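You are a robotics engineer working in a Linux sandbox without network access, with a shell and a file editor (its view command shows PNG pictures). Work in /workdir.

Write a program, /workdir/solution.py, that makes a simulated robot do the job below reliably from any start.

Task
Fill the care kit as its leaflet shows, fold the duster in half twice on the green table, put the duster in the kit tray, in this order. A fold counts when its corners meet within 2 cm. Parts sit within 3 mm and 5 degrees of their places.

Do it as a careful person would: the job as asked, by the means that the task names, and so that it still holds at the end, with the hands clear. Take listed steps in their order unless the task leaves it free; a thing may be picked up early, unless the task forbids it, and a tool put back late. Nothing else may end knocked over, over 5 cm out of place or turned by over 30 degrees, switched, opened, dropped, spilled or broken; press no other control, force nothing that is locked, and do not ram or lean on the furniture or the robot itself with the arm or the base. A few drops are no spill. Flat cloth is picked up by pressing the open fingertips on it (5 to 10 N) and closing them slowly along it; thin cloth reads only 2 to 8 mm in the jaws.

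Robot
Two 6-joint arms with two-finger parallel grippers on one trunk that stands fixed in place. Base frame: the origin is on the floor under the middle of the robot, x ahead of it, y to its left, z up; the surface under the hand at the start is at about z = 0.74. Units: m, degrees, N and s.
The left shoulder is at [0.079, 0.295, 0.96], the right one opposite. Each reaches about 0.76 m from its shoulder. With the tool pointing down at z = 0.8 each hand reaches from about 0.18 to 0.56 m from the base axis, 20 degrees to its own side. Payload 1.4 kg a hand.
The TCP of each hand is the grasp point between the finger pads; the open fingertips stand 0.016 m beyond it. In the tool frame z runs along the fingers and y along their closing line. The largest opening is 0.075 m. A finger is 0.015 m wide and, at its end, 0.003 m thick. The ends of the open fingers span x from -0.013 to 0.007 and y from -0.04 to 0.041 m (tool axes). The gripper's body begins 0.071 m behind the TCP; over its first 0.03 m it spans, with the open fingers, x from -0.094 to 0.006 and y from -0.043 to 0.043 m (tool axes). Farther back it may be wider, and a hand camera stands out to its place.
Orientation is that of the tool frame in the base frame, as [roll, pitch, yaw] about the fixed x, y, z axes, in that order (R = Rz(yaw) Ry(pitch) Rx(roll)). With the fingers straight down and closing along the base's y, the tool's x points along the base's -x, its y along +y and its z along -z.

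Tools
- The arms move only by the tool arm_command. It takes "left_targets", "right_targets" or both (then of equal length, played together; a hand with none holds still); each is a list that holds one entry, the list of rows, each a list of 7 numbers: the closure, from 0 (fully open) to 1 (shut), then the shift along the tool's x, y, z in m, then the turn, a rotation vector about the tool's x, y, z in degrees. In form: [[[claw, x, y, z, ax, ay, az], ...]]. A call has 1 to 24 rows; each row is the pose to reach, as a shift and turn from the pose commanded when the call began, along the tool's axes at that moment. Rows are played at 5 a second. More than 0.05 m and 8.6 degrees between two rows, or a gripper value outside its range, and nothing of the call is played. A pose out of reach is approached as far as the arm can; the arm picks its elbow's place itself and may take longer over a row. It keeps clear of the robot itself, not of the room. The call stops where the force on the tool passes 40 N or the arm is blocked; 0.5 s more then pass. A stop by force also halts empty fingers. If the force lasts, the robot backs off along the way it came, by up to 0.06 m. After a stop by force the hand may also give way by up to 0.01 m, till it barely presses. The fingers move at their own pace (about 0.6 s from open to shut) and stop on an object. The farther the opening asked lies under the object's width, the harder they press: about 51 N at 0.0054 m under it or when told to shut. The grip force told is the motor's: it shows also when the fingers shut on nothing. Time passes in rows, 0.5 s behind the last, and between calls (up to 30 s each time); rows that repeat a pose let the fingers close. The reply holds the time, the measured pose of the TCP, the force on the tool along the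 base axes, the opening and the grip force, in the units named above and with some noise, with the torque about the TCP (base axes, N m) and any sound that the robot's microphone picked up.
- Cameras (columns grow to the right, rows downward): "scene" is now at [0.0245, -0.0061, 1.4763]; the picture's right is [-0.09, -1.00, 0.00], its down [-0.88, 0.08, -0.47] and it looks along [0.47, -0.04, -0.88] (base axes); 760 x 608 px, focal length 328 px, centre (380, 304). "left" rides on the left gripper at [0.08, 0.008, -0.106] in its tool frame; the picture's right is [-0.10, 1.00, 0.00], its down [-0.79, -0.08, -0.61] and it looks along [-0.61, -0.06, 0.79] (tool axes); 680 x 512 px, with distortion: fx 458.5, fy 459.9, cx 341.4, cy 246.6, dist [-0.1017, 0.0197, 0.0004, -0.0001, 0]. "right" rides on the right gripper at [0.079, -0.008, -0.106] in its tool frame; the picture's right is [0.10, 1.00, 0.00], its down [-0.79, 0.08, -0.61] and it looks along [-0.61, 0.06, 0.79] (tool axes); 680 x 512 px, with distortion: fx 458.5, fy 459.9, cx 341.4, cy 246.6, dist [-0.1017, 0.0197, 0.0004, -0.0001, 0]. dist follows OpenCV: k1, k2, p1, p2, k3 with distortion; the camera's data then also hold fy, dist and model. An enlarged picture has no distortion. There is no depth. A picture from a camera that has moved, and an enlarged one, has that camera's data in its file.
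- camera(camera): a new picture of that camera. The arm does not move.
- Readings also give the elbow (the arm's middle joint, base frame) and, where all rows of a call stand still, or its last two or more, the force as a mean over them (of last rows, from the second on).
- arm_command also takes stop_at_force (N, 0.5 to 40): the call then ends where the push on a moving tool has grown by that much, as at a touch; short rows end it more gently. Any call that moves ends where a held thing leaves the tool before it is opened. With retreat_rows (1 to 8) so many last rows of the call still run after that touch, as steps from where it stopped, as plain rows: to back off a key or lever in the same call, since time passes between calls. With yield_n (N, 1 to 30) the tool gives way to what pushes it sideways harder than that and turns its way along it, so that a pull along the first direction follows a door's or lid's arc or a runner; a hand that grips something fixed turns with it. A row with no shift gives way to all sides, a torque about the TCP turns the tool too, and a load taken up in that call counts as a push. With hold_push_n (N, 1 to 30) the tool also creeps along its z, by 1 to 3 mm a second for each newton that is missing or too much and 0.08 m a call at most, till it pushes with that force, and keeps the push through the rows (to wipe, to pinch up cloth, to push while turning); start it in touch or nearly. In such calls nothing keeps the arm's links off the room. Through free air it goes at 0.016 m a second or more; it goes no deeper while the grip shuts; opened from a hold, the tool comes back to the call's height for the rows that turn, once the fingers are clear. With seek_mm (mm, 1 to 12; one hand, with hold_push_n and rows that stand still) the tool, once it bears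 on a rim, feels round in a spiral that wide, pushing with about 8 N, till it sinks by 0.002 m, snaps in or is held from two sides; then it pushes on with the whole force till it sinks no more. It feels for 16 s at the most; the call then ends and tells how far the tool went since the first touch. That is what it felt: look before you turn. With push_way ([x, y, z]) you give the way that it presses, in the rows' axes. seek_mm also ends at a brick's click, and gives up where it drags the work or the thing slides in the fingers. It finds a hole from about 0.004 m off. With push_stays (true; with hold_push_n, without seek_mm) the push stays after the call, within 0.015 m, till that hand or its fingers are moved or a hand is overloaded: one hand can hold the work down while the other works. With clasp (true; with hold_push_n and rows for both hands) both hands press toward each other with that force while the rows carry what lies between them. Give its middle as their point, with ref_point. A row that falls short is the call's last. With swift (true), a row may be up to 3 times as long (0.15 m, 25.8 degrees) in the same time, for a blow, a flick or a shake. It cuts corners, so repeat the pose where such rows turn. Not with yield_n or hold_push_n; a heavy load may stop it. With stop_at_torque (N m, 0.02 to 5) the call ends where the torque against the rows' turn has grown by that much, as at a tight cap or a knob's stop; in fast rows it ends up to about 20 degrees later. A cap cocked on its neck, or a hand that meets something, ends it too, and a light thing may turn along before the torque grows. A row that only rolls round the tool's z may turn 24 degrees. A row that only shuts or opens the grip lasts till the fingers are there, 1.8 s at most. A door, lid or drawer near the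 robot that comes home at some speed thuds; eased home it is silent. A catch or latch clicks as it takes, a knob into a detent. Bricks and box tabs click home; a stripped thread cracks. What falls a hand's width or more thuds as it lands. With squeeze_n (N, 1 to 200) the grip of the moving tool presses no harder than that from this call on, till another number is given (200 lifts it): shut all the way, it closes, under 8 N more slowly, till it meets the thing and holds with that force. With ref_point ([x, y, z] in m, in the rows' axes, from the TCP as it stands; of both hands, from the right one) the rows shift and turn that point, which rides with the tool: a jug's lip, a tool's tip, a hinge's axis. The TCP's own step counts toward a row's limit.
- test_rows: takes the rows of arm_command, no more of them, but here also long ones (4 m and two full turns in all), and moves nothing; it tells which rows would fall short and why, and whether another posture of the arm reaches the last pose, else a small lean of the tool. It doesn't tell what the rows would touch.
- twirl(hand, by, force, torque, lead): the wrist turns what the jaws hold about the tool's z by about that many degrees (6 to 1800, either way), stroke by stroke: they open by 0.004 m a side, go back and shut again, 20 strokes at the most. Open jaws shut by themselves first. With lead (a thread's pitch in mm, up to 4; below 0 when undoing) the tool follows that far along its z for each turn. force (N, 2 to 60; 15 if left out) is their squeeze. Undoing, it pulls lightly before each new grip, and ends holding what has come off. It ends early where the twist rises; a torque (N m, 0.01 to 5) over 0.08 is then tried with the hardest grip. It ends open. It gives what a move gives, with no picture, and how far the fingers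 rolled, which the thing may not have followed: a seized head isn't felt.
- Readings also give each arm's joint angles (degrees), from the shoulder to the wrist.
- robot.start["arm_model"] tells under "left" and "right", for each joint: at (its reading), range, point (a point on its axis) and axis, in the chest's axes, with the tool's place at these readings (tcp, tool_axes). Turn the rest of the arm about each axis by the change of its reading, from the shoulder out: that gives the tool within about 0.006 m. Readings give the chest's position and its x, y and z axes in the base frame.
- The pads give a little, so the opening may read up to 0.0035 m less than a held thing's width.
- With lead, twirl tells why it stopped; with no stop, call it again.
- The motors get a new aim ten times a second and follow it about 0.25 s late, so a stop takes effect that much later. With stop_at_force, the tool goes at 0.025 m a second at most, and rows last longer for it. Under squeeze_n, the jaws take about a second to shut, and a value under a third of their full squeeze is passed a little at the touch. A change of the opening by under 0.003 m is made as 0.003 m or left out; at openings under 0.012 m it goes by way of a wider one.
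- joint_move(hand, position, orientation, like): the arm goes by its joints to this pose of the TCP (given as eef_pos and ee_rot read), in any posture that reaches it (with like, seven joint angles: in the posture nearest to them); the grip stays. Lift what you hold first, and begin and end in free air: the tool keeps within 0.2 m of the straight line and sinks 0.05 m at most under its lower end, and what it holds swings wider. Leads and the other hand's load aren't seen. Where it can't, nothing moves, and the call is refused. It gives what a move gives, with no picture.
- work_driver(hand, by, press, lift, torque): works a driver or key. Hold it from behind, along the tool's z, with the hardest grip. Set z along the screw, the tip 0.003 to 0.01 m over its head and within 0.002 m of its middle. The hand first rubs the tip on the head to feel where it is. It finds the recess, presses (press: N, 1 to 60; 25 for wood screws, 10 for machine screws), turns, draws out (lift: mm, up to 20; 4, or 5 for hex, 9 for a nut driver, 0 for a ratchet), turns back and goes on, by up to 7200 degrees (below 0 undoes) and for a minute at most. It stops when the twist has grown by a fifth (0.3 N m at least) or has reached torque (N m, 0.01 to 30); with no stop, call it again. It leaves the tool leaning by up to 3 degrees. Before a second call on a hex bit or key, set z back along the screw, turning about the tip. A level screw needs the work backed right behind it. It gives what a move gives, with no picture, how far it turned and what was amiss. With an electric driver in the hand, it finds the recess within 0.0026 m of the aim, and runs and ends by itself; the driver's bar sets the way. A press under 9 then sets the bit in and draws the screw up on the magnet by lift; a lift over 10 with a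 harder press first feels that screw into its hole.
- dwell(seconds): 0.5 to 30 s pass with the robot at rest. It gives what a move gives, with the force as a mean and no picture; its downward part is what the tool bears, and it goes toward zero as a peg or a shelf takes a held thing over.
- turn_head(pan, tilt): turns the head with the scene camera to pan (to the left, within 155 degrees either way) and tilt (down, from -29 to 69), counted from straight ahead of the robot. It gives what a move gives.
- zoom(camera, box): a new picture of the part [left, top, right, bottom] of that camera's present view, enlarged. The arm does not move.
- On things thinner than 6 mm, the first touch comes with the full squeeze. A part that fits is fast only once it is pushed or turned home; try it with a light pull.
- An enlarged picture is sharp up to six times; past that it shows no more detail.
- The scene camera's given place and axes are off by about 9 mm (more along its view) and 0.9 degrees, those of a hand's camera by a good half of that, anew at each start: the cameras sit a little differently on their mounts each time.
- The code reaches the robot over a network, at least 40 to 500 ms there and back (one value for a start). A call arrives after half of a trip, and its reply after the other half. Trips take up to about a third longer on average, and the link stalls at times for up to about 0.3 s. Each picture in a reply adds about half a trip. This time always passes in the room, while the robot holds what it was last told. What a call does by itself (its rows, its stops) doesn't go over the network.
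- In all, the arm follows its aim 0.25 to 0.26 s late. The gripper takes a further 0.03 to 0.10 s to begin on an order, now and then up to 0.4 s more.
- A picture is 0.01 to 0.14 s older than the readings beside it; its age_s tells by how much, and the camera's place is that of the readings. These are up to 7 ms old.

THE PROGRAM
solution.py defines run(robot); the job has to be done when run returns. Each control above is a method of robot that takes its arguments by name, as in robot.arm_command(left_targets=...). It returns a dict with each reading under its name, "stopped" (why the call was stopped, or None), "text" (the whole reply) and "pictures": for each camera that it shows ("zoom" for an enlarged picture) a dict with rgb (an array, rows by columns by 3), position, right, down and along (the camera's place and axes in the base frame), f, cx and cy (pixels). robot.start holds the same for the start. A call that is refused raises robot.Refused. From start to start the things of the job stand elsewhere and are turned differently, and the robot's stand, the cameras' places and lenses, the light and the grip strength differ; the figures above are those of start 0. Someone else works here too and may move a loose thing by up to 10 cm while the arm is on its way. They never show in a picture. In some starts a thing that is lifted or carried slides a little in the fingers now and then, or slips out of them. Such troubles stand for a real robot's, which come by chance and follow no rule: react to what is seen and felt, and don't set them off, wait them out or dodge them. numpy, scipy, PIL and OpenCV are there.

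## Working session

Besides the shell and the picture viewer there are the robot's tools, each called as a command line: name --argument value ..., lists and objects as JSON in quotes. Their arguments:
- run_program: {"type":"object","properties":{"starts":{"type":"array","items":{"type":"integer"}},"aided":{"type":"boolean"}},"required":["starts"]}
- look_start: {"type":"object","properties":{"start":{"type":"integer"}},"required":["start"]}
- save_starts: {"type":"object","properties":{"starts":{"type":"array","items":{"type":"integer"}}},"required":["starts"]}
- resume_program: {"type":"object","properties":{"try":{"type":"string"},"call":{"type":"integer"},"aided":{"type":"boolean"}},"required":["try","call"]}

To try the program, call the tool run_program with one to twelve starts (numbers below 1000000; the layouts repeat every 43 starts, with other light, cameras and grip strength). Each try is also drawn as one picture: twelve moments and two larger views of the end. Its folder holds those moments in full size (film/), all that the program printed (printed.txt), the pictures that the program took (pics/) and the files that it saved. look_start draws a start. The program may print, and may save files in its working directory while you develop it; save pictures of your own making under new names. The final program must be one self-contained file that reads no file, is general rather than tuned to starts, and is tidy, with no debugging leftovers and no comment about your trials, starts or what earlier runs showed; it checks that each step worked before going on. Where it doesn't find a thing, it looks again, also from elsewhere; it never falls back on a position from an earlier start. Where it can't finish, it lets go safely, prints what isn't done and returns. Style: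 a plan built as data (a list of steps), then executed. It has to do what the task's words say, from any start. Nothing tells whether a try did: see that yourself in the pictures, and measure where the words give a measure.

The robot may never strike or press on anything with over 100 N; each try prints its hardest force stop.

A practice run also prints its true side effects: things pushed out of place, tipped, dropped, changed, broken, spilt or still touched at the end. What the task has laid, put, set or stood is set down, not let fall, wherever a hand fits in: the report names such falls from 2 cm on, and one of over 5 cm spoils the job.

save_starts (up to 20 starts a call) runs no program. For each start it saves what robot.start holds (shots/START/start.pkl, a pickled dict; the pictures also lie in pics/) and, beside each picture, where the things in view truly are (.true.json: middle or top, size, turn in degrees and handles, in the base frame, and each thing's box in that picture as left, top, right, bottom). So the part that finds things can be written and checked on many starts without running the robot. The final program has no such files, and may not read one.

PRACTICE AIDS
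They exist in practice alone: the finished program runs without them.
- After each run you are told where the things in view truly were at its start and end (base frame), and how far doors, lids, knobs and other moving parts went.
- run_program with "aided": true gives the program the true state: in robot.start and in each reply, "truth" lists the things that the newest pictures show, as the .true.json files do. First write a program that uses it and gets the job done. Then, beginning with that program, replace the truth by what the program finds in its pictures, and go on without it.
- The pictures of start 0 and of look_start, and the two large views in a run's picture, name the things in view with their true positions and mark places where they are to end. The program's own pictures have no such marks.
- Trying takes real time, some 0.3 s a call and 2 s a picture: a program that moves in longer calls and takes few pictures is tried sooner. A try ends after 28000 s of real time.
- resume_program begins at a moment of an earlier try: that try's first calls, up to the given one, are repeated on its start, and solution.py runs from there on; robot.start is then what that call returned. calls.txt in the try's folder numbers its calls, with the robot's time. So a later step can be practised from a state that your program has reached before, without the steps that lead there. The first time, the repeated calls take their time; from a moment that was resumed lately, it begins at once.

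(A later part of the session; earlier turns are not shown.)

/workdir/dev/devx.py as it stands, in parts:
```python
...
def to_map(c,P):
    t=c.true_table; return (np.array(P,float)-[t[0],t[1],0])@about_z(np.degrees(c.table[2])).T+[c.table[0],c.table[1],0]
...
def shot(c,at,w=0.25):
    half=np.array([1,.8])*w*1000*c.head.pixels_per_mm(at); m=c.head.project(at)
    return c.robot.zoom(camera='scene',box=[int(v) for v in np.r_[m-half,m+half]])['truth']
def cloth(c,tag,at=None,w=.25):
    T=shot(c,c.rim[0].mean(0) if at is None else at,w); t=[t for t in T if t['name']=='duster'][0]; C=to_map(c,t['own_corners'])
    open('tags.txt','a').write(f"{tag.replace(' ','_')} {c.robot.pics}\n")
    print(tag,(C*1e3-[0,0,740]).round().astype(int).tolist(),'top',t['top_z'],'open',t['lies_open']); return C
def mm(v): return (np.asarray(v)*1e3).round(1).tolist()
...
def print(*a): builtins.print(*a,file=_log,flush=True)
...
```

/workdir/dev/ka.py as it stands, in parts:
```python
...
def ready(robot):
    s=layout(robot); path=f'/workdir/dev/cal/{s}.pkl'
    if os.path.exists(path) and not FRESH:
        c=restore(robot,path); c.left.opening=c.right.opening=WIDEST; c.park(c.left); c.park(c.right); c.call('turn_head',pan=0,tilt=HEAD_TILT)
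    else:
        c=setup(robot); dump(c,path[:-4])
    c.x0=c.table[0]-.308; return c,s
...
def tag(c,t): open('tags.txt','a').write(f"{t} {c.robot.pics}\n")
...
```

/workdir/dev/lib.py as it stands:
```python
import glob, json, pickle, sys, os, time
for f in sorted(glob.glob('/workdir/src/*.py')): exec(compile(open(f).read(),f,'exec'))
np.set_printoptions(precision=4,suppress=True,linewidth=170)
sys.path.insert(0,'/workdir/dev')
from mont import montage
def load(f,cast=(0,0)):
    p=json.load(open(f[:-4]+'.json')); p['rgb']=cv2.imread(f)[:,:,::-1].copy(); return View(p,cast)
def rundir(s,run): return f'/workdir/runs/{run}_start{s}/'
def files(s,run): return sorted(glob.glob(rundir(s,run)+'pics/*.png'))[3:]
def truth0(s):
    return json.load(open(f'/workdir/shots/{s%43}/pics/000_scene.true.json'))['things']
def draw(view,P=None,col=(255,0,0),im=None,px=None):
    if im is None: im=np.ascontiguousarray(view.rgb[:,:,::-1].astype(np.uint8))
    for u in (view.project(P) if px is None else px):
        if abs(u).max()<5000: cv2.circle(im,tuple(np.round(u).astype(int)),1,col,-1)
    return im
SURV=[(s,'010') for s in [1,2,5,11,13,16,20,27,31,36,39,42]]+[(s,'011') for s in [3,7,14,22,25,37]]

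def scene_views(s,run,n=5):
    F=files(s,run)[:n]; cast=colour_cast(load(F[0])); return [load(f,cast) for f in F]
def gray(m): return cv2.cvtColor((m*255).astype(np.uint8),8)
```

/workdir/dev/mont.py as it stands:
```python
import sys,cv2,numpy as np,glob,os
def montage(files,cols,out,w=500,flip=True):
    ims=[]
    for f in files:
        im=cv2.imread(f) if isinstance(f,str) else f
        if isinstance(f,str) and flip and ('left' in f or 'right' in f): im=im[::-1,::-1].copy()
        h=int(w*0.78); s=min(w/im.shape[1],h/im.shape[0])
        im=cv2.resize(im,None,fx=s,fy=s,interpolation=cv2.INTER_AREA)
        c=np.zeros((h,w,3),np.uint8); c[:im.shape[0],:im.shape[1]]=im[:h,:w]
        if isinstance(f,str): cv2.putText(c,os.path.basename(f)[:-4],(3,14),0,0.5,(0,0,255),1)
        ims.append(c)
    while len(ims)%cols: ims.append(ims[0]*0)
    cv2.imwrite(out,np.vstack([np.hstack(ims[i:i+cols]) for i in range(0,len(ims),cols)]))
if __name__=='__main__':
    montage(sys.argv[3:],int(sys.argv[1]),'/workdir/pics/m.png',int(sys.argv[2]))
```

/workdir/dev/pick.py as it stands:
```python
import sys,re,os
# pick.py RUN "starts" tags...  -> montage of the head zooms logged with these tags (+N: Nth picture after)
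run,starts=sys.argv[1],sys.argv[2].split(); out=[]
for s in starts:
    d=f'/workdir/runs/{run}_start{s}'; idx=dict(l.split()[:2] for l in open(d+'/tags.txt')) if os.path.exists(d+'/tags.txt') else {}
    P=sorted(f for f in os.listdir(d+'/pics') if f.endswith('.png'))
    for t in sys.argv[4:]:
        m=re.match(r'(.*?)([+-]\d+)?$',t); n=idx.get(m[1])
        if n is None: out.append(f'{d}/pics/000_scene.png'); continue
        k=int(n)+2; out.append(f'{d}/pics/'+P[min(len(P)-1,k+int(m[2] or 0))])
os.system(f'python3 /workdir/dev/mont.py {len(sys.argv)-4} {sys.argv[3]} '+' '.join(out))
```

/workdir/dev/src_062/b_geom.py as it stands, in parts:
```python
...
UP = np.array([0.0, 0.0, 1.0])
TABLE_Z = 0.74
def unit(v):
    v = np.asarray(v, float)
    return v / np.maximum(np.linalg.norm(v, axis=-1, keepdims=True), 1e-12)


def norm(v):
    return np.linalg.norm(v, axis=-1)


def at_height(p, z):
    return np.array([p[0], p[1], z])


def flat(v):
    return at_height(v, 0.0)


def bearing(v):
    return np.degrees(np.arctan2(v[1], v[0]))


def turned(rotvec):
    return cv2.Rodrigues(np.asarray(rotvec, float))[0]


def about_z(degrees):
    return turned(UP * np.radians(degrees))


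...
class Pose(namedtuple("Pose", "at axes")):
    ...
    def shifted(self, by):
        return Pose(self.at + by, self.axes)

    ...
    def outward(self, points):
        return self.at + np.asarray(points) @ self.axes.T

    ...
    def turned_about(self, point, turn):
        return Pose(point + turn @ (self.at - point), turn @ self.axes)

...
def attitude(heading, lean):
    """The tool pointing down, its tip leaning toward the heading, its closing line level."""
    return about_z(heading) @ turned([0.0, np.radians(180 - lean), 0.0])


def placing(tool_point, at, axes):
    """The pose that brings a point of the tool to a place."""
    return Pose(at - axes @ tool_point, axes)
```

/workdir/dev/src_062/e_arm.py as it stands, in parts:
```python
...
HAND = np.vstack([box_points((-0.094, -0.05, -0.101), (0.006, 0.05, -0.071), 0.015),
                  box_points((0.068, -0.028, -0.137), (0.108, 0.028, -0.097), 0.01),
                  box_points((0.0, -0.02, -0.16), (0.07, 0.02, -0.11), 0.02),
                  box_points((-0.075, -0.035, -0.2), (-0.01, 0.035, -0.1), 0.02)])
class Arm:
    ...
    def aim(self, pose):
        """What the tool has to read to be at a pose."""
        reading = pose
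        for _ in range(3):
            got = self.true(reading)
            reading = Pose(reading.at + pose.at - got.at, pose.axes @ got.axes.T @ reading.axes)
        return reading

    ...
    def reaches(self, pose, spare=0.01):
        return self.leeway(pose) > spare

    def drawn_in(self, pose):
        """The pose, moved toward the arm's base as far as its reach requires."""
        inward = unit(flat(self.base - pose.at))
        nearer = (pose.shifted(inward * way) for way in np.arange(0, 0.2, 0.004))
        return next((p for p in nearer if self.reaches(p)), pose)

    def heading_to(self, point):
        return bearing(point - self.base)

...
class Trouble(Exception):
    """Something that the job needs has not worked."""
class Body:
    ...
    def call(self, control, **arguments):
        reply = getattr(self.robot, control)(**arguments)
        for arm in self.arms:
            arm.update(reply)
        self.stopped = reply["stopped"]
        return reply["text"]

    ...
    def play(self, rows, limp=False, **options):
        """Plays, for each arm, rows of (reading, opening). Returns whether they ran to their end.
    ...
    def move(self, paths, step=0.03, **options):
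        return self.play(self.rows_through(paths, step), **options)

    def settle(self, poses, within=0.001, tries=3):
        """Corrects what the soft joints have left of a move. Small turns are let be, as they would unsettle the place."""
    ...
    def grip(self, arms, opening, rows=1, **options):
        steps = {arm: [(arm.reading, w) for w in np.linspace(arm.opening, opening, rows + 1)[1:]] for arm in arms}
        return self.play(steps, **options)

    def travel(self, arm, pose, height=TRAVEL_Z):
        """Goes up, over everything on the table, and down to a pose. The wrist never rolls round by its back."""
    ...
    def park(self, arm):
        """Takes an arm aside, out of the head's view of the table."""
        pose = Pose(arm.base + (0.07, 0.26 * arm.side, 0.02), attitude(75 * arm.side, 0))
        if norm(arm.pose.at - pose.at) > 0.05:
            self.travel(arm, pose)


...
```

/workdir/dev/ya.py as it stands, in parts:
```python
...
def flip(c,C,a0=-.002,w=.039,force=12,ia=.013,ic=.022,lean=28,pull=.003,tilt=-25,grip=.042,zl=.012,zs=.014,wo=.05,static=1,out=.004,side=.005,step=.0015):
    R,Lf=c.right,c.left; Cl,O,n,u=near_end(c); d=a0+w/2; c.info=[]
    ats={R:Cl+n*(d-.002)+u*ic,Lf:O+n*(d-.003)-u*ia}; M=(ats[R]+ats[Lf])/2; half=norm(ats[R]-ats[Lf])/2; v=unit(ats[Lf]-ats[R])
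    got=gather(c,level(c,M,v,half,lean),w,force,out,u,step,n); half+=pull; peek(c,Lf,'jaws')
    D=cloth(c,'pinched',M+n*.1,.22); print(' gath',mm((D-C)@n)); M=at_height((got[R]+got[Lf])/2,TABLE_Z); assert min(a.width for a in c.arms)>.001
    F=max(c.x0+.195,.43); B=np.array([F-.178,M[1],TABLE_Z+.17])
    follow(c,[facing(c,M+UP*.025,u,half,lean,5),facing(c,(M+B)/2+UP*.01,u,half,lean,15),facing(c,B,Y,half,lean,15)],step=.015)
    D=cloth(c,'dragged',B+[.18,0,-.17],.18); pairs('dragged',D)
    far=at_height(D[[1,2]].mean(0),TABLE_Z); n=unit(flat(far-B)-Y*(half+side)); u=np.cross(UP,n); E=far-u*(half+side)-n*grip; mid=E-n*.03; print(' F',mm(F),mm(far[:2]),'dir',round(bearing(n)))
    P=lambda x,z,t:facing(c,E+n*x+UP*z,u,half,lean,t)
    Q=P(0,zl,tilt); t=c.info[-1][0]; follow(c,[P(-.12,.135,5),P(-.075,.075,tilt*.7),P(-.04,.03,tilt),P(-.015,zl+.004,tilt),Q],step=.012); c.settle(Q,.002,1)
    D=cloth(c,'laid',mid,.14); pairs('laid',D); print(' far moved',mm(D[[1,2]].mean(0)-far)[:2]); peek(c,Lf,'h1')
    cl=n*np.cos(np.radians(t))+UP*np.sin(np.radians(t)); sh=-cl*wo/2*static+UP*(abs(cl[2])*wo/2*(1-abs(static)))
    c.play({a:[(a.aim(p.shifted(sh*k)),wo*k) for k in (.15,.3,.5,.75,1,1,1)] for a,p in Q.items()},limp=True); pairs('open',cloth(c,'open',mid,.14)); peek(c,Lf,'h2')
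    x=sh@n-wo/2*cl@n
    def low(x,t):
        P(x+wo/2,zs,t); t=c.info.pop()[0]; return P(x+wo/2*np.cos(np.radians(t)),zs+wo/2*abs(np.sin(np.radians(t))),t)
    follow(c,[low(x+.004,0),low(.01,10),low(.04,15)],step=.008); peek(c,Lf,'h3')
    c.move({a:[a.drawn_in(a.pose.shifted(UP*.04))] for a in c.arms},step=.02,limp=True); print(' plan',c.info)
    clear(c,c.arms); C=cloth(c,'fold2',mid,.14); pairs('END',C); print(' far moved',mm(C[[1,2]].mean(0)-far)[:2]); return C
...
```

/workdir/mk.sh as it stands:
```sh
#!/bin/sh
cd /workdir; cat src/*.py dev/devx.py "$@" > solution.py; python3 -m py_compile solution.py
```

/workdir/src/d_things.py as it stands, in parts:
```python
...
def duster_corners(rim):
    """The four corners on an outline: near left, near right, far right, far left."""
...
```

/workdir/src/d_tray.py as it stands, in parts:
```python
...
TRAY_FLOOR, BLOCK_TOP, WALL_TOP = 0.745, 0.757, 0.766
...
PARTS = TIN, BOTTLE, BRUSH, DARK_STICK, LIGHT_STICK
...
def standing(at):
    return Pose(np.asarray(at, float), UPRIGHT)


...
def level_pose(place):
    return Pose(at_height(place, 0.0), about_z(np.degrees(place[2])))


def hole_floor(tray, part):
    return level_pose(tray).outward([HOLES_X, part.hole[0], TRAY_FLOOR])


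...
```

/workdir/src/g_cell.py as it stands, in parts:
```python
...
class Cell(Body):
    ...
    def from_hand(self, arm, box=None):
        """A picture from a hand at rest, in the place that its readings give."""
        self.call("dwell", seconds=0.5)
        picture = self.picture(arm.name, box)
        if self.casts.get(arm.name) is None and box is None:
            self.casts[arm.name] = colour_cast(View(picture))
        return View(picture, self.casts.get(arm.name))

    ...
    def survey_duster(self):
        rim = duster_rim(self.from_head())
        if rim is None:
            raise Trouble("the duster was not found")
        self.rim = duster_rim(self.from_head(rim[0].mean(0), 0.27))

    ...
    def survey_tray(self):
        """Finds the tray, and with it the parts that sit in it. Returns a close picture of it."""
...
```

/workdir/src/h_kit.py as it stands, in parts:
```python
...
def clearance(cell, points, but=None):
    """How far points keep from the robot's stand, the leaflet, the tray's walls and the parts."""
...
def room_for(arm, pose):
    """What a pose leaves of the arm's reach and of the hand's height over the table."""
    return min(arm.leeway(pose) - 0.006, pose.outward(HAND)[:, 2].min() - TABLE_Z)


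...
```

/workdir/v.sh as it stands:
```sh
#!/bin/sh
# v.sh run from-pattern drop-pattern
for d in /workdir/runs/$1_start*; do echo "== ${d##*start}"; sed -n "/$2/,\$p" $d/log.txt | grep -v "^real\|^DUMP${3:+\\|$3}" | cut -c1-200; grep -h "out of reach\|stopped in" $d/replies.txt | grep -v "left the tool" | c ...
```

```bash
cd /workdir && sed -n '1,/^def shut_on/p' dev/yd.py; sed -n '1,/^def twist/p' dev/yg.py
```

```text
def floor(c,P,m=.004):
    x,y=(P[:,:2]-[c.table[0]-.105,c.table[1]-.266]).T; z=np.full(len(P),.74)
    inside=(abs(x)<.158+m)&(abs(y)<.118+m); z[inside]=.766
    z[(abs(x+.041)<.111-m)&(abs(y)<.112-m)]=.745; z[(x>.078)&inside]=.825; z[P[:,0]<.165+m]=.84; return z
def clearance(c,a,p,w):
    F=p.outward(np.vstack([finger_points(w,s) for s in(-1,1)])); B=p.outward(np.vstack([CAM,BODY,WR]))
    return min((F[:,2]-floor(c,F)).min()+.008,(B[:,2]-floor(c,B,.012)).min()-.004,a.leeway(p)-.01)
def hand(a,at,u,lean,tilt): return placing(TIP,at,turned(-u*np.radians(tilt))@attitude(bearing(-u*a.side),lean))
def pair(c,m,u,half,leans,tilt,w=0.,quiet=False,lower=0.):
    """Poses as near as possible to these leans and tilt. lower: the place is that of the lower finger, jaws this far open."""
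    P={}; info=[]; n=np.cross(u,UP)
    for a,lean in zip(c.arms,leans):
        best=None
        for _,l,t in sorted((abs(t-tilt)+1.5*(l-lean),l,t) for l in range(lean,lean+21,5) for t in range(0,61,5)):
            p=hand(a,m+u*half*a.side,u,l,t).shifted((n*np.cos(np.radians(t))+UP*np.sin(np.radians(t)))*(lower/2+.0035*(lower>0))); r=clearance(c,a,p,max(w,lower))
            if best is None or r>best[0]: best=r,l,t,p
            if r>0: break
        P[a]=best[3]; info+=[best[1],best[2]]+([round(best[0]*1e3)] if best[0]<0 else [])
    if not quiet: c.info.append(tuple(info))
    c.fits=len(info)==4; return P
def state(c,tag,at,w=.15):
    D=cloth(c,'_'+tag,at,w); E=D-D[1]; print(' ',tag,'SPREAD',spread(D),'vs B1: T2',mm(E[2])[:2],'T3',mm(E[3]),'B0',mm(E[0])); return D
def flip(c,C,a0=-.004,w=.041,force=12,ia=.013,ic=.022,lean=28,pull=0,tilt=-25,grip=.036,zl=.012,out=.008,side=.016,wo=.03,fwd=.008,st=.0005):
    R,Lf=c.right,c.left; Cl,O,n,u=near_end(c); d=a0+w/2; c.info=[]
    ats={R:Cl+n*(d-.002)+u*ic,Lf:O+n*(d-.003)-u*ia}; M=(ats[R]+ats[Lf])/2; half=norm(ats[R]-ats[Lf])/2; v=unit(ats[Lf]-ats[R])
    got=gather(c,level(c,M,v,half,lean),w,force,out,u,{Lf:st},n); half=norm(got[R]-got[Lf])/2+pull; peek(c,Lf,'jaws')
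    D=cloth(c,'_pinched',M+n*.1,.22); print(' gath',mm((D-C)@n),'half',mm(half)); M=at_height((got[R]+got[Lf])/2,TABLE_Z); assert .001<min(a.width for a in c.arms)<.01
    F=max(c.x0+.215,.48); B=np.array([F-.178,M[1],TABLE_Z+.17])
    follow(c,[facing(c,M+UP*.025,u,half,lean,5),facing(c,(M+B)/2+UP*.01,u,half,lean,15),facing(c,B,Y,half,lean,15)],step=.015)
    D=cloth(c,'_dragged',B+[.18,0,-.17],.18)
    far=at_height(D[[1,2]].mean(0),TABLE_Z); n=unit(flat(far-B)-Y*(half+side)); u=np.cross(UP,n); E=far-u*(half+side)-n*grip; mid=E-n*.03
    P=lambda x,z,t:facing(c,E+n*x+UP*z,u,half,lean,t)
    Q=P(0,zl,tilt); follow(c,[P(-.12,.135,5),P(-.075,.075,tilt*.7),P(-.04,.03,tilt),P(-.015,zl+.004,tilt),Q],step=.012); c.settle(Q,.002,1)
    state(c,'flipped',mid); c.grip(c.arms,wo,6,limp=True); c.move({a:[a.drawn_in(a.pose.shifted(UP*.035+n*fwd))] for a in c.arms},step=.008,limp=True)
    clear(c,c.arms); return state(c,'rough',mid)
def shut_on(c,arms,Q,G,w):
def cloth(c,tag,at=None,w=.25):
    T=shot(c,c.rim[0].mean(0) if at is None else at,w); t=[t for t in T if t['name']=='duster'][0]; C=to_map(c,t['own_corners']); c.top=round((t['top_z']-.74)*1e3)
    open('tags.txt','a').write(f"{tag.replace(' ','_')} {c.robot.pics}\n")
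    if tag[0]!='_': print(tag,(C*1e3-[0,0,740]).round().astype(int).tolist(),'top',c.top)
    return C
def ints(v): return str((np.asarray(v)*1e3).round().astype(int).tolist()).replace(' ','')
def state(c,tag,at,w=.15):
    D=cloth(c,'_'+tag,at,w); print(' ',tag,'top',c.top,'S',spread(D),ints((D-D.mean(0))[:,:2 if np.ptp(D[:,2])<.004 else 3])); return D
def spin(c,way=1,offset=15,r=.10,force=3,stretch=.002,rows=22,gy=.015):
    M,u,K=rect(c); u=u*np.sign(-u[1]*way); h=bearing(u); G=np.array([np.clip(.43,c.x0+.18,c.x0+.225),max(0.,c.table[1]+gy),TABLE_Z])
    def at(k): return {a:M+(G-M)*[min(1,1.5*k),np.clip(2*k-1,0,1),0]-way*a.side*dirv(h*(1-k)-offset*way)*(r+stretch*k) for a in c.arms}
    def path(k):
        P={}
        for a,p in at(k).items():
            head=.45*a.heading_to(p)-.55*90*a.side
            P[a]=next((q for q in (placing(TIP,p,attitude(head-(head-a.heading_to(p))*max(0,l-34)/14,l)) for l in range(22,45)) if a.reaches(q,.015)),placing(TIP,p,attitude(a.heading_to(p),44)))
        return P
    P=path(0); c.grip(c.arms,0)
    for a,p in P.items(): c.travel(a,p.shifted(UP*.03),height=.84)
    c.move({a:[p.shifted(UP*.006)] for a,p in P.items()},step=.01); pw=down(c,c.arms)
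    c.grip(list(P),0,7,hold_push_n=force,push_way=pw); dz={a:(a.pose.outward(TIP)-P[a].outward(TIP))[2] for a in P}
    W=[path(k) for k in np.linspace(0,1,rows+1)[1:]]; W+=W[-1:]*2
    c.play({a:[(a.aim(w[a].shifted(UP*dz[a])),0) for w in W] for a in P},limp=True,hold_push_n=force,push_way=pw)
    c.move({a:[a.pose.shifted(UP*.04)] for a in P},step=.01); clear(c,list(P))
    C=cloth(c,'_turned',G); print('spun',c.stopped,'GAPS',ints((C[3]-C[0])[:2]),ints((C[2]-C[1])[:2]),'angle',round(bearing(way*(C[1]+C[2]-C[0]-C[3])))); return C
def pinch(c,poses,ws,force):
    for a,p in poses.items(): c.grip([a],ws[a]); c.travel(a,p.shifted(-p.axes[:,2]*.04),height=.84)
    low={a:p.shifted(UP*.007) for a,p in poses.items()}
    c.move({a:[p] for a,p in low.items()},step=.01); c.settle(low); rows={}
    for a,w in ws.items():
        n=min(14,int(w/.0032)); rows[a]=[(a.reading,x) for x in [w]*(22-n)+list(np.linspace(w,0,n+1)[1:])+[0]*2]
    c.play(rows,limp=True,hold_push_n=force,push_way=down(c,list(poses)))
    print(' shut',[ints(a.pose.outward(TIP)-p.outward(TIP)) for a,p in poses.items()],[a.width for a in poses],c.stopped and c.stopped[:60]); return {a:a.pose.outward(TIP) for a in poses}
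def sloppy(c,C,wc=.037,wo=.075,force=9,ic=.022,io=.018,lean=29,drag=.04,tilt=30,z=.008,pull=.002):
    R,Lf=c.right,c.left; c.info=[]; c.survey_duster()
    n=unit(flat(C[0]+C[3]-C[1]-C[2])); u=np.cross(UP,n); M=at_height(C.mean(0)+u*.08,TABLE_Z); t0,t1=ends(c.rim,M,u,.035); t0+=io; t1-=ic; M=M+u*(t0+t1)/2; half=(t1-t0)/2
    got=pinch(c,level(c,M,u,half,lean),{Lf:wc,R:wo},force); D=cloth(c,'_pinched',M,.2); print(' gath',ints(abs((D-C)@n)))
    half=norm(got[R]-got[Lf])/2+pull; M=at_height((got[R]+got[Lf])/2,TABLE_Z)
    end=np.array([max(.36,c.x0+.07),M[1],TABLE_Z+z]); top=end+XX*(.165+drag)+UP*(.175-z)
    follow(c,[{a:a.pose.shifted(UP*.03) for a in c.arms},facing(c,(M+UP*.175)*.7+top*.3,u,half,lean,0),facing(c,top,Y,half,lean,12)],step=.02)
    follow(c,[facing(c,m,Y,half,lean,t) for m,t in (((top+end+XX*.02)/2-UP*drag*.2,tilt*.6),(end+XX*.02+UP*.006,tilt),(end,tilt))],step=.012)
    let_go(c,c.arms,-XX); clear(c,c.arms); return state(c,'sloppy',end+XX*.06)
def square(c):
    c.survey_duster(); K=duster_corners(c.rim); return at_height(K.mean(0),TABLE_Z),K
def twist(c,a,M,G,by,force=3):
```

```bash
cd /workdir && cat runs/057_start28/tags.txt | tr '\n' ' '; python3 dev/pick.py 057 "28 10 14" 480 _turned _dragged _flipped _rough
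```

```text
start 3 fold1 4 _turned 7 r0 10 r1 11 r2 12 _tube 13 jaws 15 _both 16 _dragged 17 up 18 _laid 19 h1 20 h1r 21 _open 22 _END 23 
```

View /workdir/pics/m.png

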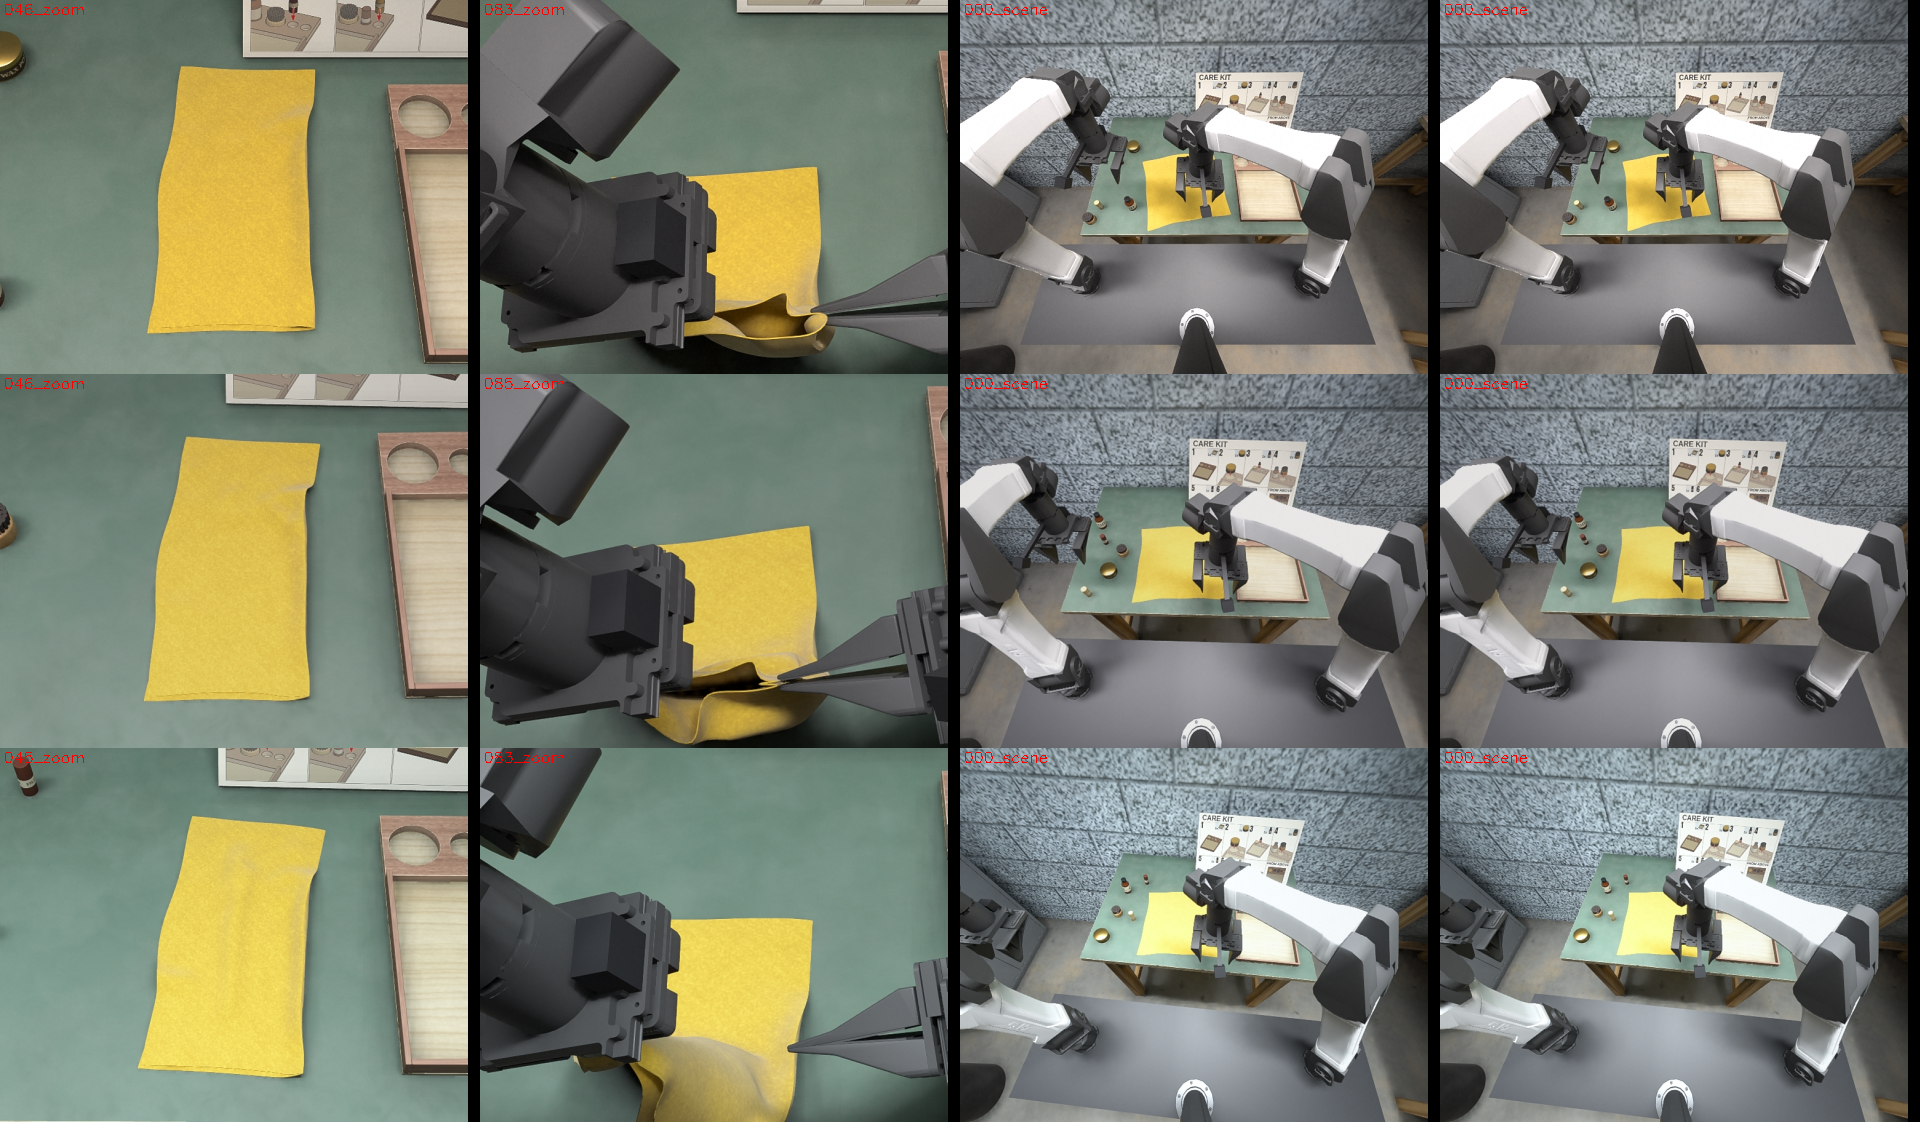

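```bash
cd /workdir && grep -l "def slay" runs/*/solution.py | cut -d/ -f2 | cut -c1-3 | uniq | tr '\n' ' '; sed -n '/^def slay/,$p' dev/yk.py | head -32; r=$(grep -l "def slay" runs/*/solution.py | head -1 | cut -d/ -f2 | cut -c1-3); ./v.sh $r spun "plan\|shut" | cut -c1-170 | head -50
```

```text
048 049 050 051 053 054 055 056 057 058 059 def slay(c,C,P={},tilt=-25,zl=.014,wo=.04,pull=.001,lean=30,back=.029,raise_=.008,path=((-.01,.286,0),(.06,.275,10),(.13,.245,20),(.185,.195,28),(.2,.125,28))):
    M,u,half,over=end_pinch(c,C,**P); half+=pull; over-=.006; L=.288; c.info=[]; xf=max(.30,c.x0+.04); y=M[1]; up=unit(Y*2*half+UP*raise_)
    F=lambda x,z,t,y=y,u=up:facing(c,np.array([x,y,TABLE_Z+z]),u,half,lean,t)
    follow(c,[facing(c,M+UP*.03,u,half,lean,0),F(M[0]+.02,.15,0),F(M[0]+.06,.25,0),F(max(xf,.36),L+.025,0),F(xf-.03,L+.025,0)],step=.02); c.call('dwell',seconds=1)
    D=cloth(c,'_hang',np.array([xf,y,.85]),.25); print('  hang',ints(D-c.left.pose.outward(TIP)))
    follow(c,[F(xf+x,z,t) for x,z,t in path],step=.014); print('  plan',c.info[-5:])
    D=cloth(c,'_half',np.array([xf+.08,y,.74]),.2); B,T,K,ang=free_end(c,np.array([xf+.08,y,.74]))
    print('  half free',ints((D[[1,2]]-[xf,y+half+over,.74])[:,:2]),'seen-true',ints((B-D[1])[:2]),ints((T-D[2])[:2]),'closed',ints((K-B)[:2]),'ang',round(ang,1))
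    E=(B+T)/2 if norm(B-T)>.005 else B+XX*.002
    n=dirv(np.clip(ang,-8,8)); v=np.cross(UP,n); T=E+n*back-v*(half+over)
    Q=F(T[0],zl,tilt,T[1],v); t=c.info[-1][0]
    follow(c,[F(T[0]+.1,.085,tilt*.5+8,(y+T[1])/2,unit(up+v)),F(T[0]+.02,zl+.018,tilt,T[1],v),Q],step=.012); c.settle(Q,.002,1)
    mid=E+[.07,-.08,0]; D=state(c,'placed',mid); print('   tilt',t,'corner-tip',ints(D[[0,3]]-c.left.pose.outward(TIP)),'free moved',ints((D[[1,2]].mean(0)-E)[:2])); peek(c,c.left,'h1')
    cl=n*np.cos(np.radians(t))+UP*np.sin(np.radians(t)); sh=-cl*wo/2
    c.play({a:[(a.aim(p.shifted(sh*k)),wo*k) for k in (.15,.3,.5,.75,1,1,1)] for a,p in Q.items()},limp=True); peek(c,c.left,'h2')
    c.move({a:[a.drawn_in(a.pose.shifted(UP*.04-XX*.005))] for a in c.arms},step=.008,limp=True); clear(c,c.arms); return state(c,'END',mid)
== 0
spun None GAPS [4,-4] [3,1] angle -3
VAR {}
 gath [31,0,0,27] half 56.0
  hang [[-3,75,-9],[-2,46,-301],[11,60,-296],[-2,75,-1]]
  half free [[-19,-17,1],[-10,-8,1]]
  placed top 29 S 42.1 [[16,-5,0],[-22,2,-5],[-11,9,-5],[17,-6,8]]
  open top 26 S 24.1 [[10,-4,-1],[-13,3,-3],[-2,9,-3],[4,-8,8]]
  END top 23 S 26.0 [[11,-4,-1],[-14,3,-3],[-3,9,-3],[6,-8,7]]
== 10
spun None GAPS [4,-4] [5,1] angle -3
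VAR {'tilt': -25}
 gath [17,-13,-18,12] half 67.3
  hang [[-1,65,-4],[-15,54,-294],[3,62,-293],[-1,65,-2]]
  half free [[-19,-48,1],[-9,-37,1]]
  placed top 26 S 37.8 [[13,-11,3],[-19,7,-4],[-8,16,-4],[13,-11,5]]
  open top 22 S 32.2 [[-1,-11,-1],[-5,9,-2],[7,17,-2],[0,-14,3]]
  END top 22 S 32.2 [[-1,-11,-1],[-5,9,-2],[7,17,-2],[0,-14,3]]
== 14
spun None GAPS [3,-4] [5,-1] angle -2
VAR {'tilt': -12, 'zl': 0.016, 'drag': 0.015}
 gath [33,-5,-5,29] half 58.6
  hang [[0,73,-8],[-2,37,-299],[16,42,-298],[0,71,-4]]
  half free [[-7,-40,1],[7,-30,1]]
  placed top 37 S 44.8 [[16,-3,7],[-23,-1,-9],[-9,7,-9],[17,-4,11]]
  open top 30 S 26.4 [[-7,-10,-3],[-6,4,-3],[9,10,-3],[4,-4,8]]
  END top 31 S 27.0 [[-8,-10,-2],[-6,4,-2],[9,10,-2],[4,-4,8]]
== 28
spun None GAPS [6,-4] [5,1] angle -3
VAR {'P': {'a0': 0.003, 'w': 0.056, 'force': 15, 'st': 0}}
 gath [37,-14,-16,31] half 56.2
  hang [[-9,79,-5],[1,15,-266],[2,13,-261],[-9,79,-1]]
  half free [[16,-52,1],[31,-37,1]]
  placed top 32 S 54.1 [[22,-4,2],[-31,-2,-5],[-14,10,-5],[22,-4,6]]
  open top 29 S 30.5 [[11,-8,1],[-18,1,-2],[-3,11,-2],[10,-3,3]]
  END top 30 S 30.5 [[11,-8,1],[-18,1,-2],[-3,11,-2],[10,-3,3]]
== 29
spun None GAPS [6,-4] [5,4] angle -5
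VAR {'P': {'a0': 0.003, 'w': 0.056, 'force': 15, 'st': 0}, 'tilt': -25, 'drag': 0.05}
 gath [31,-12,-14,28] half 57.6
  hang [[-29,-60,-132],[-10,-82,-282],[10,9,-274],[-5,75,-3]]
  half free [[-25,-169,1],[9,-58,1]]
  placed top 40 S 141.5 [[54,-8,-4],[-62,-68,-4],[-12,64,-4],[20,12,14]]
  open top 41 S 134.6 [[58,-13,-6],[-61,-58,-7],[-3,64,-6],[6,7,18]]
  END top 44 S 135.1 [[59,-13,-3],[-60,-57,-4],[-2,64,-3],[2,6,10]]
== 8
spun None GAPS [8,-8] [9,-8] angle -4
VAR {'P': {'a0': 0.002, 'w': 0.047, 'force': 16, 'st': 0}, 'tilt': -12, 'wo': 0.055}
 gath [31,-9,-14,23] half 54.8
  hang [[-37,-23,-136],[31,-91,-295],[6,34,-290],[-8,59,4]]
```

```bash
cd /workdir && cat > src/i_cloth.py <<'E'

# ---------------------------------------------------------------- handling cloth

TIP = np.array([0.005, 0.0, 0.016])
AHEAD, LEFT = np.eye(3)[:2]


def toward(degrees):
    return about_z(degrees)[:, 0]


def hand_at(tip, heading, lean, tilt=0.0):
    """The pose with the fingertips at a place. Tilt swings the tips to the left of the heading."""
    return placing(TIP, tip, turned(toward(heading) * np.radians(tilt)) @ attitude(heading, lean))


def roomy(cell, arm, pose):
    return min(room_for(arm, pose), clearance(cell, pose.outward(HAND)))


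def roomiest(cell, options):
    """Of sets of poses, in order of preference, the first that leaves room for its hands, else the best."""
    best = -np.inf, None
    for poses in options:
        room = min(roomy(cell, arm, pose) for arm, pose in poses.items())
        best = max(best, (room, poses), key=lambda option: option[0])
        if room > 0.006:
            break
    if best[0] < 0.006: print('   tight', mm(best[0])) #D
    if best[0] < -0.012:
        raise Trouble("the duster lies where the hands have no room")
    return best[1]


def level_hand(cell, arm, tip, heading, lean, turns=20):
    """A pose with a level closing line, as near to this heading and lean as there is room for."""
    options = sorted((more + 1.3 * abs(turn), more, turn) for more in range(0, 39 - int(lean), 3) for turn in range(-turns, turns + 1, 5))
    return roomiest(cell, ({arm: hand_at(tip, heading + turn, lean + more)} for _, more, turn in options))[arm]


def facing(cell, middle, across, half, leans, tilt):
    """Both hands facing each other, their tips swung ahead by as near to the tilt as there is room for."""
    return roomiest(cell, ({arm: hand_at(middle + across * half * arm.side, bearing(-across * arm.side), lean, swing * arm.side)
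                            for arm, lean in zip(cell.arms, leans)} for swing in sorted(range(-45, 46, 3), key=lambda t: abs(t - tilt))))


def follow(cell, way, step):
    if not cell.move({arm: [poses[arm] for poses in way] for arm in way[0]}, step, limp=True):
        raise Trouble(f"a hand was stopped: {cell.stopped}")


def press(cell, rows, force):
    down = np.mean([arm.reading.axes.T @ -UP for arm in rows], 0)
    if not cell.play(rows, limp=True, hold_push_n=force, push_way=down.tolist()):
        raise Trouble(f"a hand was stopped: {cell.stopped}")


def come_down(cell, poses, opening):
    """Brings the fingertips from anywhere to just above their poses."""
    cell.grip(list(poses), opening)
    for arm, pose in poses.items():
        cell.travel(arm, arm.drawn_in(pose.shifted(-pose.axes[:, 2] * 0.05)))
    low = {arm: pose.shifted(UP * 0.005) for arm, pose in poses.items()}
    follow(cell, [{arm: pose.shifted(UP * 0.015) for arm, pose in low.items()}, low], 0.012)
    cell.settle(low)


def pinch(cell, poses, opening, force):
    """Presses the open fingertips on the cloth and closes them slowly along it."""
    come_down(cell, poses, opening)
    openings = [opening] * 7 + list(np.linspace(opening, 0, int(opening / 0.0036) + 1)[1:]) + [0.0] * 3
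    press(cell, {arm: [(arm.reading, width) for width in openings] for arm in poses}, force)
    print('   pinch', [(ints(a.pose.outward(TIP) - p.outward(TIP)), mm(a.width), round(a.squeeze)) for a, p in poses.items()]) #D
    if not all(0.001 < arm.width < 0.012 for arm in poses):
        raise Trouble("the fingers did not catch the duster")


def edge_pinch(cell, arm, edge, inward, heading, lean, rise, opening=0.041, outside=0.007, force=8):
    """Pinches all layers at a point of an edge: one finger stands on the table outside it, the other `rise` higher on the cloth."""
    tip = at_height(edge + inward * (opening / 2 - outside), TABLE_Z + rise / 2)
    pose = level_hand(cell, arm, tip, heading, lean)
    pinch(cell, {arm: pose.turned_about(tip, turned(np.cross(inward, UP) * rise / opening))}, opening, force)


def withdraw(cell, arms):
    """Takes empty hands up, apart and aside."""
    apart = unit(flat(cell.left.pose.at - cell.right.pose.at)) * 0.03 + LEFT * 0.05
    follow(cell, [{arm: arm.drawn_in(arm.pose.shifted(UP * 0.03 + apart * arm.side * (len(arms) - 1))) for arm in arms}], 0.03)
    for arm in sorted(arms, key=lambda arm: arm.pose.at[0]):
        cell.park(arm)
E
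cat > dev/za.py <<'E'

def ints(v): return str((np.asarray(v)*1e3).round().astype(int).tolist()).replace(' ','')
def spread(C): return mm(max(norm(p-q) for p in C for q in C))
def cloth(c,tg,at=None,w=.25):
    T=shot(c,c.rim[0].mean(0) if at is None else at,w); t=[t for t in T if t['name']=='duster'][0]; c.top=round((t['top_z']-.74)*1e3); c.open=t['lies_open']; tag(c,tg)
    return to_map(c,t['own_corners'])
def state(c,tg,at,w=.15):
    D=cloth(c,tg,at,w); print(' ',tg,'top',c.top,'S',spread(D),'flat',spread(D[:,:2]),ints(D-D[c.order[0]])); return D
def peek(c,a,tg,box=None): c.from_hand(a,box); tag(c,tg)
def ready_cloth(robot):
    c,s=ready(robot); c.survey_tray(); c.seated=set(PARTS); c.parts={p:standing(hole_floor(c.tray,p)) for p in PARTS}; c.order=[0]; return c,s
def let_go(c,arms,way,w=.022):
    c.grip(arms,w,4,limp=True)
    c.move({a:[a.drawn_in(a.pose.shifted(-a.pose.axes[:,2]*d+way*e)) for d,e in((.012,.003),(.05,.006))] for a in arms},step=.008,limp=True)
def fold1(c,inset=.025,lean=16,pull=.004,drag=.04,tilt=30,z=.008):
    c.survey_duster(); K=duster_corners(c.rim)
    u=unit(flat(K[0]+K[3]-K[1]-K[2])); M=at_height(K.mean(0),TABLE_Z); half=norm(K[0]+K[3]-K[1]-K[2])/4-inset; L=(lean,lean)
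    end=np.array([np.clip(.35,c.x0+.05,c.x0+.13),max(0,c.table[1]+.045),TABLE_Z+z]); top=end+AHEAD*(.17+drag)+UP*(.175-z)
    P={a:level_hand(c,a,M+u*half*a.side,bearing(-u*a.side),lean,35) for a in c.arms}; pinch(c,P,.037,6); half+=pull
    follow(c,[{a:p.shifted(UP*.03) for a,p in P.items()},facing(c,(M+UP*.175)*.7+top*.3,u,half,L,0),facing(c,top,LEFT,half,L,12)],.02)
    follow(c,[facing(c,m,LEFT,half,L,t) for m,t in (((top+end+AHEAD*.02)/2-UP*drag*.2,tilt*.6),(end+AHEAD*.02+UP*.006,tilt),(end,tilt))],.012)
    let_go(c,c.arms,-AHEAD); withdraw(c,c.arms)
    C=cloth(c,'fold1',end+AHEAD*.08); print('GAPS',ints((C[3]-C[0])[:2]),ints((C[2]-C[1])[:2]))
def rect(c):
    c.survey_duster(); K=duster_corners(c.rim)
    if norm(K[0]-K[1])<norm(K[1]-K[2]): K=np.roll(K,1,0)
    return at_height(K.mean(0),TABLE_Z),unit(flat(K[1]+K[2]-K[0]-K[3])),K
def spin(c,way=-1,offset=15,r=.10,force=3,stretch=.002,rows=22,gy=.025):
    M,u,K=rect(c); u=u*np.sign(-u[1]*way); h=bearing(u); G=np.array([np.clip(.47,c.x0+.2,c.x0+.225),max(0.,c.table[1]+gy),TABLE_Z])
    def at(k): return {a:M+(G-M)*[min(1,1.5*k),np.clip(2*k-1,0,1),0]-way*a.side*toward(h*(1-k)-offset*way)*(r+stretch*k) for a in c.arms}
    def path(k):
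        P={}
        for a,p in at(k).items():
            head=.45*a.heading_to(p)-.55*90*a.side
            P[a]=next((q for q in (hand_at(p,head-(head-a.heading_to(p))*max(0,l-34)/14,l) for l in range(22,45)) if a.reaches(q,.015)),hand_at(p,a.heading_to(p),44))
        return P
    P=path(0); come_down(c,P,0.); press(c,{a:[(a.reading,0.)]*7 for a in P},force); dz={a:(a.pose.outward(TIP)-P[a].outward(TIP))[2] for a in P}
    W=[path(k) for k in np.linspace(0,1,rows+1)[1:]]; W+=W[-1:]*2
    press(c,{a:[(a.aim(w[a].shifted(UP*dz[a])),0) for w in W] for a in P},force)
    c.move({a:[a.pose.shifted(UP*.04)] for a in P},step=.01); withdraw(c,list(P))
    C=cloth(c,'turned',G); print('spun GAPS',ints((C[3]-C[0])[:2]),ints((C[2]-C[1])[:2]),'angle',round(bearing(way*(C[1]+C[2]-C[0]-C[3]))),'at',ints(C.mean(0)[:2])); return C
def near_end(c):
    c.survey_duster(); K=duster_corners(c.rim); K=K[np.argsort(K[:,0])]; near=K[:2][np.argsort(K[:2,1])]; far=K[2:][np.argsort(K[2:,1])]
    n=unit(flat(far.mean(0)-near.mean(0))); return at_height(near[0],TABLE_Z),at_height(near[1],TABLE_Z),n,np.cross(UP,n)
NEAR,FAR=[1,2],[0,3]
def fold2(c,grip=.022,side=.012,L=(32,20),io=.014,ic=.02,tilt=-25,zl=.012,wo=.03,fwd=.008,pull=0.):
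    R,Lf=c.right,c.left; O,K,n,u=near_end(c)
    edge_pinch(c,R,O+u*io,n,bearing(u),L[1],.0005); edge_pinch(c,Lf,K-u*ic,n,bearing(-u),L[0],.0005)
    tips={a:a.pose.outward(TIP) for a in c.arms}; half=norm(tips[R]-tips[Lf])/2+pull; M=at_height((tips[R]+tips[Lf])/2,TABLE_Z)
    F=max(c.x0+.215,.48); B=at_height(M+n*(F-.178-M[0])/n[0],TABLE_Z+.17)
    follow(c,[facing(c,M+UP*.025,u,half,L,5),facing(c,(M+B)/2+UP*.01,u,half,L,15),facing(c,B,u,half,L,30)],.015); peek(c,R,'ahead')
    D=cloth(c,'dragged',B+[.18,0,-.17],.18); far=at_height(D[FAR].mean(0),TABLE_Z); print('  half',mm(half),'held',ints(D[NEAR]-R.pose.outward(TIP)),'far',ints([(far-B)@n,(far-B)@u+half]),mm([a.width for a in c.arms]))
    n=unit(flat(far-B)+u*(half+side)); u=np.cross(UP,n); E=far+u*(half+side)-n*grip; mid=E-n*.03
    P=lambda x,z,t:facing(c,E+n*x+UP*z,u,half,L,t)
    Q=P(0,zl,tilt); follow(c,[P(-.12,.135,5),P(-.075,.075,tilt*.7),P(-.04,.03,tilt),P(-.015,zl+.004,tilt),Q],.012); c.settle(Q,.002,1)
    state(c,'flipped',mid); c.grip(c.arms,wo,6,limp=True); c.move({a:[a.drawn_in(a.pose.shifted(UP*.035+n*fwd))] for a in c.arms},step=.008,limp=True)
    withdraw(c,c.arms); D=state(c,'fold2',mid,.13); print('  far moved',ints((D[FAR].mean(0)-far)[:2])); return D,n,u
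def erase(c,D,n,u,back=.06,tilt=-35,short=.02):
    R=c.right; H=at_height(D[NEAR].mean(0),TABLE_Z); far=at_height(D[FAR].mean(0),TABLE_Z); h=bearing(u); mid=far-n*.06+u*.06
    P=lambda at,x,z,t:roomiest(c,({R:hand_at(at+u*.009+n*x+UP*z,h,16,-s)} for s in np.arange(t,30,3)))
    come_down(c,P(H,-.002,.003,0),.034); peek(c,R,'hem',(170,90,510,345)); c.grip([R],0.,6,limp=True); print('  hem',mm(R.width))
    follow(c,[P(H,-.01,.03,0),P(H,-back*.7,.035,-10),P(H,-back,.02,-25),P(H,-back,.007,-25)],.008); peek(c,R,'bent',(170,90,510,345))
    Q=P(far,-short,.011,tilt); follow(c,[P(H,-back,.03,-25),P(far,-short-.02,.03,tilt),P(far,-short-.003,.014,tilt),Q],.008); c.settle(Q,.0015,1); state(c,'relaid',mid)
    c.grip([R],.03,6,limp=True); c.move({R:[R.drawn_in(R.pose.shifted(UP*.035+n*.012))]},step=.008,limp=True); withdraw(c,[R]); return state(c,'erased',mid,.13)
def iron(c,D,n,u):
    R=c.right; H=at_height(D[NEAR].mean(0),TABLE_Z); P=lambda x,z:{R:hand_at(H+u*.008+n*x+UP*z,bearing(u),10)}
    come_down(c,P(-.02,.006),0.); follow(c,[P(.006,.008)],.005); press(c,{R:[(R.reading,0.)]*8},8); c.call('dwell',seconds=20); state(c,'ironing',H); c.move({R:[R.pose.shifted(UP*.04)]},step=.01)
    withdraw(c,[R]); return state(c,'ironed',H-n*.06+u*.06,.13)
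def kite(c,D,n,u,d=.016,rise=.002,w=.044,Lh=.235):
    R=c.right; far=at_height(D[FAR].mean(0),TABLE_Z); far=far+u*((D@u).min()-far@u)
    edge_pinch(c,R,far-n*d,u,bearing(n),8,rise,w); p=R.pose.outward(TIP); peek(c,R,'four',(170,90,510,345))
    P=lambda at,h,t=0:roomiest(c,({R:hand_at(at,h,l,t)} for l in range(8,45,3)))
    g=unit(u-n); T=level_pose(c.tray); ctr=T.outward([-.041,0,TRAY_FLOOR]); k=T.axes@unit([1,-1,0]); h=bearing(k)+90
    follow(c,[P(p+UP*.03,bearing(n)),P(p+g*.05+UP*.12,h*.5),P(p+g*.12+UP*.22,h),P(p+g*.13+UP*(Lh+.05),h)],.012); S=ctr-k*.10
    follow(c,[P(S+UP*(Lh+.045),h)],.012); c.call('dwell',seconds=1); state(c,'hang',S+UP*.13,.22); peek(c,c.left,'side')
    follow(c,[P(S+k*.0+UP*(Lh+.005),h,5),P(S+k*.05+UP*(Lh-.035),h,10),P(S+k*.125+UP*.11,h,20),P(S+k*.185+UP*.025,h,30),P(S+k*.2+UP*.008,h,30)],.008)
    let_go(c,[R],k,.03); withdraw(c,[R]); state(c,'tray',ctr,.16); print('  open',c.open)
def experiment(robot):
    c,s=ready_cloth(robot); fold1(c); spin(c); D,n,u=fold2(c)
    if s in(0,10,14): kite(c,erase(c,D,n,u),n,u)
    else: kite(c,iron(c,D,n,u),n,u,.04)
E
./mk.sh dev/ka.py dev/za.py; python3 - <<'E'
exec(open('/workdir/dev/lib.py').read())
p=hand_at(np.zeros(3),0,0,30); print('tips dir heading0 tilt30',p.axes[:,2]); p=hand_at(np.zeros(3),-90,20,30); print('left facing',p.axes[:,2])
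E
```

```text
tips dir heading0 tilt30 [ 0.     0.5   -0.866]
left facing [ 0.4698 -0.342  -0.8138]
```

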